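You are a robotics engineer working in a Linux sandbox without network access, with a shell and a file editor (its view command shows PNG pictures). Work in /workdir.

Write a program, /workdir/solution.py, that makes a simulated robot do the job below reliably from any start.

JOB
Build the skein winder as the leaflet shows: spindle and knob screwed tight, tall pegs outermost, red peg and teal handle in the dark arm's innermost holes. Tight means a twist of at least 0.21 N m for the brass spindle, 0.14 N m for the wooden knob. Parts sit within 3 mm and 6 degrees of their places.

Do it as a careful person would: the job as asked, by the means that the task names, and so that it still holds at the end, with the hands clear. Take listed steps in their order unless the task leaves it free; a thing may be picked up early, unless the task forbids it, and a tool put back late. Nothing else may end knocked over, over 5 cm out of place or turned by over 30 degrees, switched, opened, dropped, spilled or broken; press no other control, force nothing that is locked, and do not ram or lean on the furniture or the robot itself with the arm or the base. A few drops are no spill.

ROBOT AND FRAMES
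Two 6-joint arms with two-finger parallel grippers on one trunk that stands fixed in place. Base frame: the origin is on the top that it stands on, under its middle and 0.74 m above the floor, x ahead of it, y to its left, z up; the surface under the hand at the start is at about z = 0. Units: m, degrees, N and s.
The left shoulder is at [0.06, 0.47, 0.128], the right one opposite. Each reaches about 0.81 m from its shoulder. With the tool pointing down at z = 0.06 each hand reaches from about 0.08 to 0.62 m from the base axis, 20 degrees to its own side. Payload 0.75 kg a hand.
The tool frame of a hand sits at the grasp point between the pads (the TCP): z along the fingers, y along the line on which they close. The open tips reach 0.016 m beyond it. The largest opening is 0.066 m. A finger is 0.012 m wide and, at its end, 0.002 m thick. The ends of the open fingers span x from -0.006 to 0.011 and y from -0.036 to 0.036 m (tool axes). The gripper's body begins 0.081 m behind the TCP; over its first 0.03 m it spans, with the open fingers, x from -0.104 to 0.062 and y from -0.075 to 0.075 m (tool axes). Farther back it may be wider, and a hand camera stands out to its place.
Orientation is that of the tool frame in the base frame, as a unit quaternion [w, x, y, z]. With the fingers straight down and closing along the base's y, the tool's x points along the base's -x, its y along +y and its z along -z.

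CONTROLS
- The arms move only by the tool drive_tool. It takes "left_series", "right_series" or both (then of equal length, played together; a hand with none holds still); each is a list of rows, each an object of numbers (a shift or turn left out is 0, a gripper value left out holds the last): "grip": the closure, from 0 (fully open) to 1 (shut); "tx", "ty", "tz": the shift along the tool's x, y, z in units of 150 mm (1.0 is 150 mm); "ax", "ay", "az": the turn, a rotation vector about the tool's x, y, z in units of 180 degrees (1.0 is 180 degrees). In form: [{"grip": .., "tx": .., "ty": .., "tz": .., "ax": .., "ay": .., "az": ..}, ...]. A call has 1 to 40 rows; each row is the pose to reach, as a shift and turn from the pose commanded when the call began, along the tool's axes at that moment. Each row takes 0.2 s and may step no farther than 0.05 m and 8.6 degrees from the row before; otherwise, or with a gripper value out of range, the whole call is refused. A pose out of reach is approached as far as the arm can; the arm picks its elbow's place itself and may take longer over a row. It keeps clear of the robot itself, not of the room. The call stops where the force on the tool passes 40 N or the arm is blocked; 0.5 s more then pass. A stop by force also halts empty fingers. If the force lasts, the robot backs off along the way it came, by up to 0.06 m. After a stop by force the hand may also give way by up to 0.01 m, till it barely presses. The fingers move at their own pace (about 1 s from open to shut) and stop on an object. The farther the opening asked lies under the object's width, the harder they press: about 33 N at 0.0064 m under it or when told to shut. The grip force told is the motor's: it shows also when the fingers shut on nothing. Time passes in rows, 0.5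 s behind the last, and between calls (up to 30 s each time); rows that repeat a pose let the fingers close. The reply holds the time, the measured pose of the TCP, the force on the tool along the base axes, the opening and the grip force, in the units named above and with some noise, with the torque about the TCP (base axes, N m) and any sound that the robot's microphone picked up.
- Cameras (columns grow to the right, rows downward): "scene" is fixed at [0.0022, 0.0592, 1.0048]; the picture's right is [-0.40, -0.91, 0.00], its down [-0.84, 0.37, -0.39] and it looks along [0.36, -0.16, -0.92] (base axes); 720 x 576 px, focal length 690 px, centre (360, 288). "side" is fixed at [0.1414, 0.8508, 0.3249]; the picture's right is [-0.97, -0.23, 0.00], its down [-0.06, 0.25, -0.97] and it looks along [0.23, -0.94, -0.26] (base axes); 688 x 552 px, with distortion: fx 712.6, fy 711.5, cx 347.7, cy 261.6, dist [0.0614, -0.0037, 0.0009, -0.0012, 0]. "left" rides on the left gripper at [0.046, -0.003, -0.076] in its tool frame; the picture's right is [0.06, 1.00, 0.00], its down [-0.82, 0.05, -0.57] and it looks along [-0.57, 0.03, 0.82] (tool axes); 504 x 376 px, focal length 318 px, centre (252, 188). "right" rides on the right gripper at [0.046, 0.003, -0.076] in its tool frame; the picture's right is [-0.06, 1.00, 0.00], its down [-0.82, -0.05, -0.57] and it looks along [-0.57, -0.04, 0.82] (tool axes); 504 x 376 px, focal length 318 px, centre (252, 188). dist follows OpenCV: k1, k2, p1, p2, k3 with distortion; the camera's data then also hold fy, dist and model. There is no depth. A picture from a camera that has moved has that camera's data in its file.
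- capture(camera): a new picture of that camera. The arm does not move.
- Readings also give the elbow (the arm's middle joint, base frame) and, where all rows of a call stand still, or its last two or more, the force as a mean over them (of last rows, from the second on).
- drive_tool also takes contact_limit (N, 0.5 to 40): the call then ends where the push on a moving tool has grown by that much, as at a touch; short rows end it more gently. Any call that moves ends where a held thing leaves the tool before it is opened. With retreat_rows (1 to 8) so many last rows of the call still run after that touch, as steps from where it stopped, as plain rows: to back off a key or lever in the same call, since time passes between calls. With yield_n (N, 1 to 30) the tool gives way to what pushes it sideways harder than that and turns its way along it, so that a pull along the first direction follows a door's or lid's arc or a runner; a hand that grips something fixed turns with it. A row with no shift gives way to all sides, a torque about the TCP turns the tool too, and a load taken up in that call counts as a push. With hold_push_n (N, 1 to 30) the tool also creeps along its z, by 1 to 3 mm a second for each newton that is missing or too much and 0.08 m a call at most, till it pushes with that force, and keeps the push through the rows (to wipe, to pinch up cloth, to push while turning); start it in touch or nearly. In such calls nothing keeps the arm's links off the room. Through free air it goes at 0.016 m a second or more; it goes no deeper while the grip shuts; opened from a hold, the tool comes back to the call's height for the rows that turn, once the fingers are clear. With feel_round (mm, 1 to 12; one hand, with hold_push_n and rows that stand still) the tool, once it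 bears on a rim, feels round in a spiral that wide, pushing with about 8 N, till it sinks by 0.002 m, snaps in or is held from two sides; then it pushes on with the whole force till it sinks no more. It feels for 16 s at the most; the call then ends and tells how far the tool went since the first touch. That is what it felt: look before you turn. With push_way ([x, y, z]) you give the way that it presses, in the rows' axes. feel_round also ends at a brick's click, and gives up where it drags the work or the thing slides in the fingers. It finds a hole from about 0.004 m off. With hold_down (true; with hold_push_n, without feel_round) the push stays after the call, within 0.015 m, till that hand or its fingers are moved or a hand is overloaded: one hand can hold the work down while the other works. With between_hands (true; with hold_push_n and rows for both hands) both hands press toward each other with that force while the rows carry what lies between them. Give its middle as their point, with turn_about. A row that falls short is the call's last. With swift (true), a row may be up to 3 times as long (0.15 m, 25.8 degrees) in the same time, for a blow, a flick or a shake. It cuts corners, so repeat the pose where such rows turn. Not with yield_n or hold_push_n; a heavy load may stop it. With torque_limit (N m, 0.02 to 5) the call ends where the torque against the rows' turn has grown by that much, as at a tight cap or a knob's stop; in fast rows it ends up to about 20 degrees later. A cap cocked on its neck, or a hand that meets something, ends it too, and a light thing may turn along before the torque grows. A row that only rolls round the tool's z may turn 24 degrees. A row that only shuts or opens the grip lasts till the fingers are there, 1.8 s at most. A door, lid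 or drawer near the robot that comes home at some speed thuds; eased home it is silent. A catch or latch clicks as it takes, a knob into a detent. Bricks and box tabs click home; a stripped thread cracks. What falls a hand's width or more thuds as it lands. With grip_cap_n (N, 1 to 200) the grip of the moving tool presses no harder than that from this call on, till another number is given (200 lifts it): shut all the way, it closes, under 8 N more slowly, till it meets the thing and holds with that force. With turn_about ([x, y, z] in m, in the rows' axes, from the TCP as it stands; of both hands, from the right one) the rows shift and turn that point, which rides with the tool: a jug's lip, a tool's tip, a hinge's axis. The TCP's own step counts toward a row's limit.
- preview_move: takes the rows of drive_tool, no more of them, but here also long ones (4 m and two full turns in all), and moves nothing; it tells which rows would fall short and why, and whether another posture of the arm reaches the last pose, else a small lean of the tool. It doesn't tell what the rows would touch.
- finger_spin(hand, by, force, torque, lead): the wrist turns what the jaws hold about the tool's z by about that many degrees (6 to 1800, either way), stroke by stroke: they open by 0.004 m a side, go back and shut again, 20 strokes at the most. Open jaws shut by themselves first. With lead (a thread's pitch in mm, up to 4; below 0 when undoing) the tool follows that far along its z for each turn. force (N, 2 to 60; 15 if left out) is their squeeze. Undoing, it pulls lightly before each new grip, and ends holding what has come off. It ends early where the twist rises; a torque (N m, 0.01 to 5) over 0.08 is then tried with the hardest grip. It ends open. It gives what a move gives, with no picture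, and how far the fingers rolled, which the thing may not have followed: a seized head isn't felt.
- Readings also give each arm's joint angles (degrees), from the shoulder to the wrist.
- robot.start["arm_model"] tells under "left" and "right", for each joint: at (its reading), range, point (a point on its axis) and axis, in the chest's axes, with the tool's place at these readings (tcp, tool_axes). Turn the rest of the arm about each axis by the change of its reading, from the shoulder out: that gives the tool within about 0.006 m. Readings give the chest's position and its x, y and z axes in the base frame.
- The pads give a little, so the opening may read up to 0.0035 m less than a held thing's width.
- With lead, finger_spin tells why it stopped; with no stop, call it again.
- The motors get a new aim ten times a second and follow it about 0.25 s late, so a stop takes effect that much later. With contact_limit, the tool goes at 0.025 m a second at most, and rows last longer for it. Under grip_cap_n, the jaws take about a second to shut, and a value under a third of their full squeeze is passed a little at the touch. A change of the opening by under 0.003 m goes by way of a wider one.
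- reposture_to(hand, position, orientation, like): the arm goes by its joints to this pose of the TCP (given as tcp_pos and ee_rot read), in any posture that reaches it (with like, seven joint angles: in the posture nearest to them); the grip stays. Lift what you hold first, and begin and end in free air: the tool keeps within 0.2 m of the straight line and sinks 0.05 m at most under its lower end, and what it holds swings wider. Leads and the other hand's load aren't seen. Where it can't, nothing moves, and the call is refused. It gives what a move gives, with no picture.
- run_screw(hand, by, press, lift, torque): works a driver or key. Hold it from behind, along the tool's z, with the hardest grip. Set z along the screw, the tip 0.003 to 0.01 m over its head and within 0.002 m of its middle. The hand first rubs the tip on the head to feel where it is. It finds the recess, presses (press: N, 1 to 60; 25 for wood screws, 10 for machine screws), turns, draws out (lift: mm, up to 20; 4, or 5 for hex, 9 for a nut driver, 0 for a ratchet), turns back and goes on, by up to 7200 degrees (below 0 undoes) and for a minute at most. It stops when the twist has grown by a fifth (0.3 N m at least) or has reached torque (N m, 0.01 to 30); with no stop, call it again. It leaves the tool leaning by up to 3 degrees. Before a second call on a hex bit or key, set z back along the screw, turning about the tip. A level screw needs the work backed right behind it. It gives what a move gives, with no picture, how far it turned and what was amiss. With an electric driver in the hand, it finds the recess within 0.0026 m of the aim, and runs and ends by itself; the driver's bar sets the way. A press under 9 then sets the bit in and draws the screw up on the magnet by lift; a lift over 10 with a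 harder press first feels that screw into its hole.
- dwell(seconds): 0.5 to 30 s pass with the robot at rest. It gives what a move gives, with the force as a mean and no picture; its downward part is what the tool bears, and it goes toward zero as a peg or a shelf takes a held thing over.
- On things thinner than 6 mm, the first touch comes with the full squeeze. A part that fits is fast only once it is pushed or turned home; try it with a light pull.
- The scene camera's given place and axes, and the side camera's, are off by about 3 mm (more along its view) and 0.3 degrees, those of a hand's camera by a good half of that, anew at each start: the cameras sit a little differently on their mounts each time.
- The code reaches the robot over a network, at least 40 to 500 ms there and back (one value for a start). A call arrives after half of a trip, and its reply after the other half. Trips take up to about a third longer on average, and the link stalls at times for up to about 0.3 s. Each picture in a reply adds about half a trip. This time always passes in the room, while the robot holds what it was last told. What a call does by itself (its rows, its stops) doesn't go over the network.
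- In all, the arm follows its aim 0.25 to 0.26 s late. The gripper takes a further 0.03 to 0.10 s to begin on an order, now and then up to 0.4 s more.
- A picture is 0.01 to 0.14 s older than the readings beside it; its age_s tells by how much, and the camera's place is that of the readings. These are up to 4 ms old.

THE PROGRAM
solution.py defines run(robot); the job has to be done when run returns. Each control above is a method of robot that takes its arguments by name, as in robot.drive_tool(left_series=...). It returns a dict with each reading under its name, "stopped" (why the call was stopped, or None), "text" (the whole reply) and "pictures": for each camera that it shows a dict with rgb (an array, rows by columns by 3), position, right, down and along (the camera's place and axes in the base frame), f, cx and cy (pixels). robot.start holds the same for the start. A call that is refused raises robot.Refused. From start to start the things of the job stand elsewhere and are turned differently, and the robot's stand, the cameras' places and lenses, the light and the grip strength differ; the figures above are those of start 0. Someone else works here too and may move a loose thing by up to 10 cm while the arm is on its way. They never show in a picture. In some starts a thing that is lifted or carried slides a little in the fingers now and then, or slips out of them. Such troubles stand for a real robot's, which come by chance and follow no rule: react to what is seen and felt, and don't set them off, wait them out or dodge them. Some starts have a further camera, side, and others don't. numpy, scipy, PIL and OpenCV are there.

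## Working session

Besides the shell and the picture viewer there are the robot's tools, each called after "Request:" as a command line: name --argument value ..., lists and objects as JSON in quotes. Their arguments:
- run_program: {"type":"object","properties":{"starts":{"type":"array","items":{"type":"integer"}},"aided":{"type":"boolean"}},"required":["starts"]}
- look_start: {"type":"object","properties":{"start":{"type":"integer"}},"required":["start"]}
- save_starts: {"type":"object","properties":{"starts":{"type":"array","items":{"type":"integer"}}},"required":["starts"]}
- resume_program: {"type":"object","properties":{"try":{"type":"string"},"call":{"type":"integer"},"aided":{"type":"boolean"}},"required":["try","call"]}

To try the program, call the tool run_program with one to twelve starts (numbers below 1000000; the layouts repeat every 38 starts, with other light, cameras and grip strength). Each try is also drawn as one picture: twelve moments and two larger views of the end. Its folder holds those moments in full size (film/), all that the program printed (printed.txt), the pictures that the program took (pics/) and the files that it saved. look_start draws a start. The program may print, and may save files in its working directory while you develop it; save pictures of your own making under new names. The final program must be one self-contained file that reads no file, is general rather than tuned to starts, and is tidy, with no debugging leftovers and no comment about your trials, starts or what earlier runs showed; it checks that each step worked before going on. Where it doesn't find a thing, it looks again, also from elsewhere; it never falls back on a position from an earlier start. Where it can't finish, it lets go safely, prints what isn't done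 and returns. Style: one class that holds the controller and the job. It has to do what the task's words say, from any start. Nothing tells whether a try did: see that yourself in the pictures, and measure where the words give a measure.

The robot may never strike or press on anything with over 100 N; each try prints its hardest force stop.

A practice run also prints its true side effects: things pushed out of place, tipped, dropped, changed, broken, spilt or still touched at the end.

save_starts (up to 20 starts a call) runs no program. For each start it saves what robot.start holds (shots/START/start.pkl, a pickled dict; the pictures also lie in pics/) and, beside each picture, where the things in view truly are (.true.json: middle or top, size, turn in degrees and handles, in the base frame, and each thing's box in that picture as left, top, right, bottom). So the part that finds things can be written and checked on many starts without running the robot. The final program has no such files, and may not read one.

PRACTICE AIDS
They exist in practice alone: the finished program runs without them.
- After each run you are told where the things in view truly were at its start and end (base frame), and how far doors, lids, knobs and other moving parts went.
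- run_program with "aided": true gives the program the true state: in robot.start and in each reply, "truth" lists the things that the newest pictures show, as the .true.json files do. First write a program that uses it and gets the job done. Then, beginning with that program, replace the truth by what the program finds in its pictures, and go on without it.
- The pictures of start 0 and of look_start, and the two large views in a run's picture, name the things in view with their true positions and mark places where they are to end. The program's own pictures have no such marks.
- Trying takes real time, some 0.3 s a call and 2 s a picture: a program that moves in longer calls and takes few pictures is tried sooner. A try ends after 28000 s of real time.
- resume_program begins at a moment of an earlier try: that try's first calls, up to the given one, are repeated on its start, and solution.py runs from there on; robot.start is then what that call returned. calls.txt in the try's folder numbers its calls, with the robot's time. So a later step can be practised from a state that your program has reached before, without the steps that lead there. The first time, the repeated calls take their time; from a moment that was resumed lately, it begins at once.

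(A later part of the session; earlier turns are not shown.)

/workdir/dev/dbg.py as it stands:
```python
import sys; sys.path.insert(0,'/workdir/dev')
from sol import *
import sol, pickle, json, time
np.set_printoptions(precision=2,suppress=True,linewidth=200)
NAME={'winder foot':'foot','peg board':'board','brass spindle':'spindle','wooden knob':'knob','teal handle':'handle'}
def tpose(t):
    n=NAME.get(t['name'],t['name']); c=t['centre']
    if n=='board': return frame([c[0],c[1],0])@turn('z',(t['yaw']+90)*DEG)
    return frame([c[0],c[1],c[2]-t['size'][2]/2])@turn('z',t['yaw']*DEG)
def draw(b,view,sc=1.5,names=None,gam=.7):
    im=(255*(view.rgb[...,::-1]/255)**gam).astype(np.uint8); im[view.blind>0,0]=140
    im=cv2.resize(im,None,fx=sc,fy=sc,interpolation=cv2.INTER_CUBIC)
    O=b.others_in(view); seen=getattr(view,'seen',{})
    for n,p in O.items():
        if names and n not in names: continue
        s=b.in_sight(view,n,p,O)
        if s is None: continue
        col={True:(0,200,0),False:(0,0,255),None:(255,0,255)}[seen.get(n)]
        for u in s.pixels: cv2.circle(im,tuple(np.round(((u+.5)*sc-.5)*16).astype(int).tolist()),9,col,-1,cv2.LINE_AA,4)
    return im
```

```bash
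cd /workdir/dev; cat harness.py mk.py sm lg; cat ../solution.py; ls
```

```text
from dbg import *
import os, traceback
class Proxy:
    def __init__(s,r,n=0): s._r=r; s.start=r.start; s.Refused=r.Refused; s.n=n; s.truth={}; s.f=open('calls.log','w'); s.last=None
    def __getattr__(s,k):
        def f(**kw):
            s.n+=1; r=getattr(s._r,k)(**kw); s.last=r
            for t in (r.get('truth') or []): s.truth.setdefault(t['name'],[]).append(t)
            a={x:(len(v) if x.endswith('series') else v) for x,v in kw.items()}
            s.f.write(f"{s.n} {k} {a} :: {r.get('text','')[:1500] if k!='capture' else ''}\n"); s.f.flush()
            return r
        return f
class Dev(WinderBuilder):
    def log(s,*a):
        with open('log.txt','a') as f: print(s.robot.n,*a,file=f)
    def noted(s,view,name,fit):
        if not hasattr(view,'fits'): view.fits={}
        if fit is not None and name in s.nodes and not s.nodes[name].lost: fit.sur=s.surprise(view.camera,name,fit)
        view.fits[name]=fit
    def look(s,camera):
        before={n:s.pose(n) for n in s.parts()}; t0=s.pose(camera if camera=='scene' else camera+' tool')
        v=super().look(camera); d=(s.pose(camera if camera=='scene' else camera+' tool')-t0)[:3,3]/MM
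        s.log('LOOK',camera,d.round(1),' '.join(f"{n[:2]+n[-1]}{'' if v.seen.get(n) else '!' if v.seen.get(n) is False else '?'}:{f.score:.2f}/{getattr(f,'sur',0):.0f}" for n,f in getattr(v,'fits',{}).items() if f))
        cv2.imwrite(f'o_{s.robot.n:04d}_{camera}.jpg',draw(s,v,1 if camera=='scene' else 1.5))
        return v
    def settle(s,hand,goal,point=(0,0,0),within=.5*MM,height=1.5*MM,tries=10):
        n=s.robot.n; r=super().settle(hand,goal,point,within,height,tries); t=s.tool(hand)
        if within<2*MM: s.log(' settle',hand[0],s.robot.n-n,r,((apply(t,point)-apply(goal,point))/MM).round(1),(twist_of(inv(goal)@t)[3:]/DEG).round(1))
        return r
    def drive(s,hand,aims,**k):
        r=super().drive(hand,aims,**k)
        if not r: s.log('STOP',s.reply['stopped'])
        return r
    def save(s,tag):
        d={k:v for k,v in s.__dict__.items() if k!='robot'}; d['reply']={k:v for k,v in s.reply.items() if k!='pictures'}
        pickle.dump((s.robot.n,d),open(f'state_{tag}.pkl','wb'))
    @classmethod
    def load(c,robot,f):
        n,d=pickle.load(open(f,'rb')); s=c.__new__(c); s.__dict__.update(d); s.robot=Proxy(robot,n); return s
    def state(s,hand,tag=''):
        r=s.reply; n=s.arms[hand].holds
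        s.log(tag,'F',r[hand+'_ft_force'],'T',r[hand+'_ft_torque'],'w',r[hand+'_gripper_width'],r[hand+'_finger_force'],'lag',((s.arms[hand].aim-s.arms[hand].reading)[:3,3]/MM).round(1),r['stopped'] or '')
    def off(s,name,parent,place,tag=''):
        t=twist_of(s.offset_of(name,parent,place)); s.log(tag,name,'off',(t[:3]/MM).round(1),(t[3:]/DEG).round(1)); return t
    def text(s,tag=''):
        s.log(tag,' | '.join(l for l in s.reply['text'].split('\n') if not l.startswith(('left_','right_','chest','t:'))))
    def call(s,hand,fn,/,**k):
        s.digest(hand,getattr(s.robot,fn)(**k)); s.text(fn); s.state(hand)
    def step_note(s,tag,hand,step):
        r=s.reply; txt=''
        if step is not None:
            t=twist_of(inv(s.pose(step.on)@step.place@step.spin)@s.pose(step.part)); txt='%.1f %.1f z%.1f r%.1f %.1f %.1f'%(*t[:3]/MM,*t[3:]/DEG)
            if tag=='regripped': txt='z%.1f'%(t[2]/MM)
            txt+=' lag%.0f/%.0f F%.0f'%(s.lag(hand)/MM,s.arms[hand].free_lag/MM,r[hand+'_ft_force'][2])
        s.log('.',tag,txt)
    def truth(s,*names):
        T={}
        for c in ('scene',):
            for i,t in enumerate(s.robot.capture(camera=c)['truth']): T[t['name'],i]=t
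        s.log('TRUE',[(k[-5:],t['centre'],t['yaw'],t['tilt']) for (k,i),t in T.items() if NAME.get(k,k) in names])
    def install(s,step):
        super().install(step); s.log('DONE',step.part,'t=%.0f'%s.reply['t']); s.save(step.part.replace(' ','_'))
def guarded(body):
    def run(robot):
        b=Dev(Proxy(robot))
        try: body(b)
        except Exception as e:
            b.log('EXC',repr(e),' < '.join(f'{f.name}:{f.lineno}' for f in traceback.extract_tb(e.__traceback__)[::-1][:4])); b.save('exc')
    return run
def offline(path):
    n,d=pickle.load(open(path,'rb')); s=Dev.__new__(Dev); s.__dict__.update(d); s.robot=SimpleNamespace(n=n); return s
import glob
s=''.join(open(f).read() for f in sorted(glob.glob('/workdir/src/*.py')))
open('/workdir/dev/sol.py','w').write(s)
#!/bin/bash
# sm RUNGLOB [from] [to]: log without looks
for d in /workdir/runs/$1*/; do echo "== $d"; grep -v -E ' settle|LOOK' $d/log.txt | awk -v f=${2:-0} -v t=${3:-99999} '$1>=f && $1<=t' | sed -E 's/ +/ /g; s/ \. / /; s/trimmed/T/; s/sunk/S/; s/regripped/R/; s/; the commanded.*//; s/stopped in row//' | cut -c1-${W:-150} | awk '/PART|EXC/{printf "\n"} {printf "%s | ", $0} END{print ""}'; done
#!/bin/bash
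# lg RUN [from] : compact log
cd /workdir/runs/$1*/ && grep -v ' settle' log.txt | sed -E 's/(left|right) joints allow a turn about the tool.s z of: \[[^]]*\]( \| )?//; s/ +/ /g' | awk -v f=${2:-0} -v t=${3:-99999} '$1>=f && $1<=t' | cut -c1-${W:-220}
import sys; sys.path.insert(0,'/workdir/dev')
from harness import *
def pushed(b,hand,step):
    if step.gate==.011:
        for p in (.016,.024): b.bear(hand,p); b.step_note('push',hand,step)
Dev.pushed=pushed
@guarded
def run(b):
    b.build()
__pycache__
ba_006_start0.pkl
ba_006_start4.pkl
base0.py
cal1.py
cal2.py
cal3.py
cal4.py
cal5.py
cal6.py
cal7.py
cal8.py
col.py
dbg.py
fit_006_start0.pkl
fit_006_start4.pkl
geo.py
harness.py
lay.py
lay2.py
lg
m0.png
m18.png
m27.png
m36.png
m9.png
mk.py
mont.py
ortho.py
plot.py
sm
sol.py
t1.py
t2.py
t3.py
t4.py
t5.py
t6.py
t7.py
v.png
v2.png
zoom.py
```

View /workdir/start0/pics/000_scene.png

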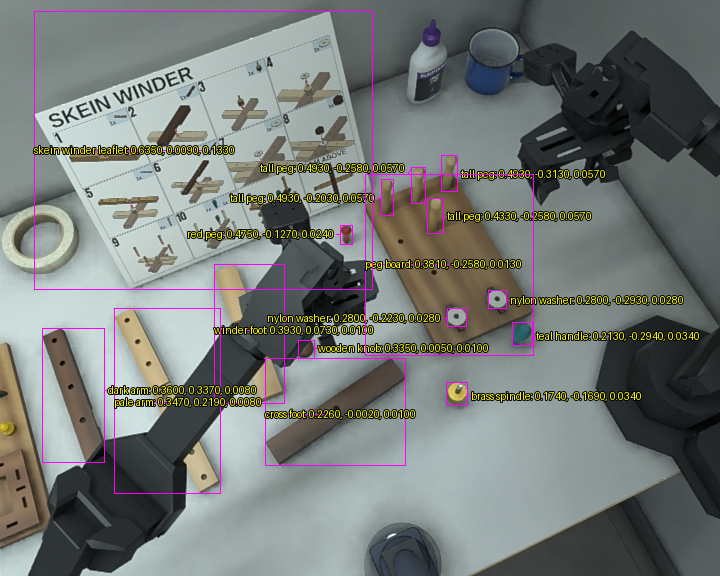

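```bash
cd /workdir; ls runs | tail -20; cat dev/dbg.py; ls runs/024_start4 | head -30; cat runs/024_start4/printed.txt | head -30
```

```text
008_start1
009_start0
010_start4
011_start4
012_start4
013_start4
014_start4
015_start4
016_start19
016_start2
016_start3
016_start7
017_start4
018_start4
019_start4
020_start4
021_start4
022_start4
023_start4
024_start4
import sys; sys.path.insert(0,'/workdir/dev')
from sol import *
import sol, pickle, json, time
np.set_printoptions(precision=2,suppress=True,linewidth=200)
NAME={'winder foot':'foot','peg board':'board','brass spindle':'spindle','wooden knob':'knob','teal handle':'handle'}
def tpose(t):
    n=NAME.get(t['name'],t['name']); c=t['centre']
    if n=='board': return frame([c[0],c[1],0])@turn('z',(t['yaw']+90)*DEG)
    return frame([c[0],c[1],c[2]-t['size'][2]/2])@turn('z',t['yaw']*DEG)
def draw(b,view,sc=1.5,names=None,gam=.7):
    im=(255*(view.rgb[...,::-1]/255)**gam).astype(np.uint8); im[view.blind>0,0]=140
    im=cv2.resize(im,None,fx=sc,fy=sc,interpolation=cv2.INTER_CUBIC)
    O=b.others_in(view); seen=getattr(view,'seen',{})
    for n,p in O.items():
        if names and n not in names: continue
        s=b.in_sight(view,n,p,O)
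        if s is None: continue
        col={True:(0,200,0),False:(0,0,255),None:(255,0,255)}[seen.get(n)]
        for u in s.pixels: cv2.circle(im,tuple(np.round(((u+.5)*sc-.5)*16).astype(int).tolist()),9,col,-1,cv2.LINE_AA,4)
    return im
calls.log
calls.txt
film
film.png
log.txt
o_0003_scene.jpg
o_0006_left.jpg
o_0009_left.jpg
o_0011_left.jpg
o_0013_left.jpg
o_0015_left.jpg
o_0020_right.jpg
o_0024_right.jpg
o_0027_right.jpg
o_0029_right.jpg
o_0032_right.jpg
o_0038_right.jpg
pics
printed.txt
solution.py
state_exc.pkl
```

```bash
cd /workdir/runs; for d in 016* 022* 023*; do echo $d $(ls -lt --time-style=+%T $d | awk 'NR>1{print $6}' | sort | sed -n '1p;$p') $(wc -l < $d/calls.txt) $(tail -1 $d/calls.txt | cut -c1-80); done; ls -l --time-style=full-iso 016_start2 | head -8; nproc; cat /workdir/dev/sm >/dev/null; /workdir/dev/sm 023 | cut -c1-1800
```

```text
016_start19 00:00:00 20:23:02 80 80 227.4 s capture
016_start2 00:00:00 20:23:04 80 80 240.3 s capture
016_start3 00:00:00 20:23:10 83 83 247.2 s capture
016_start7 00:00:00 20:22:51 76 76 220.0 s capture
022_start4 00:00:00 21:13:39 192 192 335.1 s capture
023_start4 00:00:00 21:25:42 662 662 836.7 s drive_tool
total 15884
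-rw-r--r-- 1 agent agent    42480 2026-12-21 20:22:55.525776601 +0000 calls.log
-rw-r--r-- 1 agent agent     1624 1970-01-01 00:00:00.000000000 +0000 calls.txt
-rw-r--r-- 1 agent agent 11950696 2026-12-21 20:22:56.253776601 +0000 close.pkl
drwxr-xr-x 2 agent agent     4096 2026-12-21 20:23:04.777776601 +0000 film
-rw-r--r-- 1 agent agent  1303541 1970-01-01 00:00:00.000000000 +0000 film.png
-rw-r--r-- 1 agent agent     3254 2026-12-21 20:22:56.177776601 +0000 log.txt
-rw-r--r-- 1 agent agent   123112 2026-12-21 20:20:24.605776601 +0000 o_0003_scene.jpg
2
== /workdir/runs/023_start4/
3 missing [] | 
57 PART cross foot left [0.04 0. 0.02] [ 0. 0. -1.] | 71 F [0.5, -1.5, -4.5] T [-0.19, -0.15, 0.03] w 0.0353 32.9 lag [ 3.6 -1. 13.2]  | 85 T [ 0.1 -0.4 25.3] [-0.3 -0.1 0.1] pre 0 Fz -3.7 | 86 S [ 0.8 -1. 21.2] [-0.5 -0.6 0.1] pre 12 Fz 1.2 | 88 T [-0.2 -0. 21.5] [-0.4 -0.3 0.1] pre 2 Fz -1.5 | 89 S [-1.2 0.7 20.1] [-0.2 -0.1 0. ] pre 16 Fz 6.1 | 91 T [-0.2 0.1 20.2] [-0.5 -0.3 0. ] pre 2 Fz -2.1 | 92 S [ 1. -0.9 14.9] [-0.9 -0.8 0. ] pre 13 Fz 0.6 | 97 T [-0.4 0.5 15.5] [-0.5 -0.3 0.1] pre 2 Fz -3.9 | 98 S [-0.4 0.7 10.5] [-0.6 -0.5 0.1] pre 13 Fz 3.1 | 102 T [ 0. -1.2 10.3] [-0.7 -0.6 0.1] pre 2 Fz -2.7 | 103 S [-0. -1.4 5. ] [-0.9 -0.8 0.2] pre 13 Fz 2.1 | 107 T [0.4 0.3 4.9] [-0.8 -0.5 0.1] pre 2 Fz -1.7 | 108 S [0.3 1.6 1.5] [-0.6 -0.2 -0. ] pre 14 Fz 3.3 | 108 SEAT True 33 cross foot off [0.3 1.6 1.5] [-0.6 -0.2 -0. ] | 111 DONE cross foot off [ 0.1 0.1 -0.1] [-0. 0.3 0. ] | 111 TRUE [([0.208, -0.027, 0.01], 140.0, 0)] | 
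111 PART spindle left [-0. 0. 0.04] [ 0. -0. -1.] | 121 F [0.8, -2.0, -6.1] T [-0.21, -0.03, -0.01] w 0.0269 32.9 lag [ 1.5 -3. 8. ]  | 133 T [ 0.9 -2. 19.2] [-0.1 -0.2 -0.1] pre -4 Fz 0.2 | 139 S [ 0.2 -0.3 4.9] [0.9 0.4 0.1] pre 10 Fz 13.2 | 139 SEAT True 16 spindle off [ 0.2 -0.3 4.9] [0.9 0.4 0.1] | 142 rolled q5 149.7 lag 0.5 Tz 0.09 Fz 6.5 z 47.1  | 152 miss 3 [-0.1 0.2 -0.3] [ 0. -0. -1.] part 8.5 | 156 rolled q5 149.4 lag 0.7 Tz 0.03 Fz 4.8 z 46.9  | 164 miss 2 [ 0.5 -0.1 -0.3] [ 0. -0. -1.] part 7.7 | 168 rolled q5 149.6 lag 0.6 Tz 0.05 Fz 3.7 z 44.8  | 178 miss 3 [ 0.3 -0.4 1.4] [ 0. 0. -1.] part 7.7 | 182 rolled q5 149.5 lag 0.4 Tz 0.04 Fz 5.7 z 48.2  | 190 miss 2 [-0.1 0.7 -2.6] [ 0. 0. -1.] part 6.0 | 195 rolled q5 149.8 lag 0.1 Tz 0.04 Fz 8.0 z 41.9  | 205 miss 4 [ 0.1 0.4 -1. ] [-0. 0. -1.] part 4.6 | 208 rolled q5 -59.3 lag 0.0 Tz -0.08 Fz 0.4 z 43.5  12 (left hand): the torque grew by the amount asked | 210 TRUE [(' foot', [0.211, -0.034, 0.01], 48.0, 0), ('indle', [0.211, -0.034, 0.038], -95.0, 0)] | 213 t q5 -59.4 lag 2.0 Tz 0.13 Fz 14.2 z 43.4  | 214 t q5 -57.6 lag 2.3 Tz 0.18 Fz 13.7 z 43.3  | 215 t q5 -55.7 lag 2.5 Tz 0.24 Fz 14.4 z 43.2  | 216 t q5 -54.0 lag 2.7 Tz 0.29 Fz 13.6 z 43.1  | 217 t q5 -52.1 lag 2.8 Tz 0.26 Fz 14.6 z 43.0  | 218 t q5 -50.3 lag 3.0 Tz 0.25 Fz 13.5 z 42.4  | 219 t q5 -48.4 lag 3.1 Tz 0.29 Fz 12.7 z 42.4  | 220 t q5 -46.7 lag 3.5 Tz 0.31 Fz 13.7 z 42.2  | 221 t q5 -44.7 lag 3.4 Tz 0.35 Fz 12.3 z 42.1  | 222 t q5 -42.9 lag 3.6 Tz 0.37 Fz 12.5 z 42.0  | 223 t q5 -41.2 lag 4.0 Tz 0.40 Fz 12.0 z 42.0  | 224 t q5 -39.4 lag 4.2 Tz 0.42 Fz 13.8 z 41.9  | 225 t q5 -37.5 lag 4.3 Tz 0.45 Fz 12.0 z 41.8  | 226 t q5 -35.1 lag 3.9 Tz 0.38 Fz 12.4 z 41.5  | 228 TRUE [(' foot', [0.211, -0.034, 0.01], 48.0, 0), ('indle', [0.211, -0.034, 0
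233 PART first washer right [-0. -0. 0.01] [ 0. 0. -1.] | 245 F [0.9, -0.3, -5.3] T [0.14, -0.11, -0.06] w 0.025 33.3 lag [0.4 3.8 5.9]  | 251 T [ 0.7 0.4 37.1] [ 0.2 -0.5 0.2] pre -3 Fz 1.2 | 260 S [0.7 0.7 3.9] [-0.6 0.2 -0.3] pre 10 Fz 19.5 | 264 T [-0.1 0.1 3.7] [-0.7 0.1 0.4] pre 2 Fz 3.4 | 265 S [-0. 0.1 3.6] [-0.8 -0. 0.3] pre 17 Fz 26.1 | 266 T [-0. 0.1 3.5] [-0.4 -0. 0.2] pre 2 Fz 11.1 | 267 S [0.1 0.3 3.6] [-0.2 -0.4 0. ] pre 18 Fz 28.3 | 268 T [0.1 0.3 3.5] [-0. -0.5 0.1] pre 2 Fz 11.9 | 269 S [0.3 0.5 3.5] [ 0.1 -0.6 -0.2] pre 18 Fz 29.5 | 275 T [-0.3 -0.8 3.9] [ 0.3 -0.5 0.2] pre 2 Fz 6.6 | 276 S [-0.4 -1.1 3.8] [ 0.2 -0.4 0.2] pre 18 Fz 23.5 | 285 T [1.1 0.4 3.8] [ 1.2 -1.2 0. ] pre 2 Fz 11.2 | 286 S [1.2 0.7 3.9] [ 1.5 -1.5 0.2] pre 18 Fz 26.1 | 295 T [-0.3 -0.7 3.8] [ 0.9 -1.3 0.3] pre 2 Fz 5.5 | 296 S [-0.3 -0.6 3.8] [ 0.9 -1.3 0.3] pre 17 Fz 24.9 | 305 T [0.5 0.6 4. ] [ 1.7 -1.7 0.1] pre 2 Fz 11.2 | 306 S [0.7 0.7 3.9] [ 1.9 -1.8 -0. ] pre 18 Fz 31.7 | 315 T [0.4 0.8 4. ] [ 2.1 -2.2 0.7] pre 2 Fz 6.3 | 316 S [0.4 0.8 4. ] [ 2.1 -2.2 0.7] pre 18 Fz 24.0 | 325 T [-1.5 -0.9 3.9] [ 1.9 -1.8 0.4] pre 2 Fz 9.7 | 326 S [-1.3 -0.8 3.9] [ 2.1 -1.8 0.6] pre 18 Fz 28.2 | 334 T [1.4 0.9 4.4] [ 3.3 -2.6 0.1] pre 2 Fz 5.6 | 335 S [1.4 0.7 4.2] [ 3.3 -2.3 0.1] pre 18 Fz 26.2 | 344 T [-0.2 -0.7 3.9] [ 2.8 -2.6 -0.1] pre 2 Fz 11.5 | 345 S [-0.4 -0. 4.2] [ 3. -2.9 -0.1] pre 18 Fz 25.2 | 346 SEAT False 99 first washer off [-0.5 0. 4.2] [ 3.2 -2.9 -0.1] | 352 T [ 0.3 0.8 42.8] [-0.2 0.1 -0.3] pre 0 Fz -0.4 | 363 S [-2. -2.7 3.6] [-3. 2. -0.3] pre 9 Fz 8.2 | 366 T [0.4 0. 3.7] [-2.2 1.4 -0.4] pre 2 Fz 7.3 | 367 S [0.7 0.4 3.5] [-2.2 1.3 -0.7] pre 18 Fz 25.6 | 371 T [ 0.1 -0.2 3.9] [-2.1 1.2 -0.3] pre 2 Fz 2.0 | 372 S [ 0.2 -0.2 3.8] [-2.1 1.2 -0.3] pre 17 Fz 20.6 | 381 T [
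662 EXC Setback('first washer') put_in:14 < run:60 < run:55 | 662 SAVED exc | 
```

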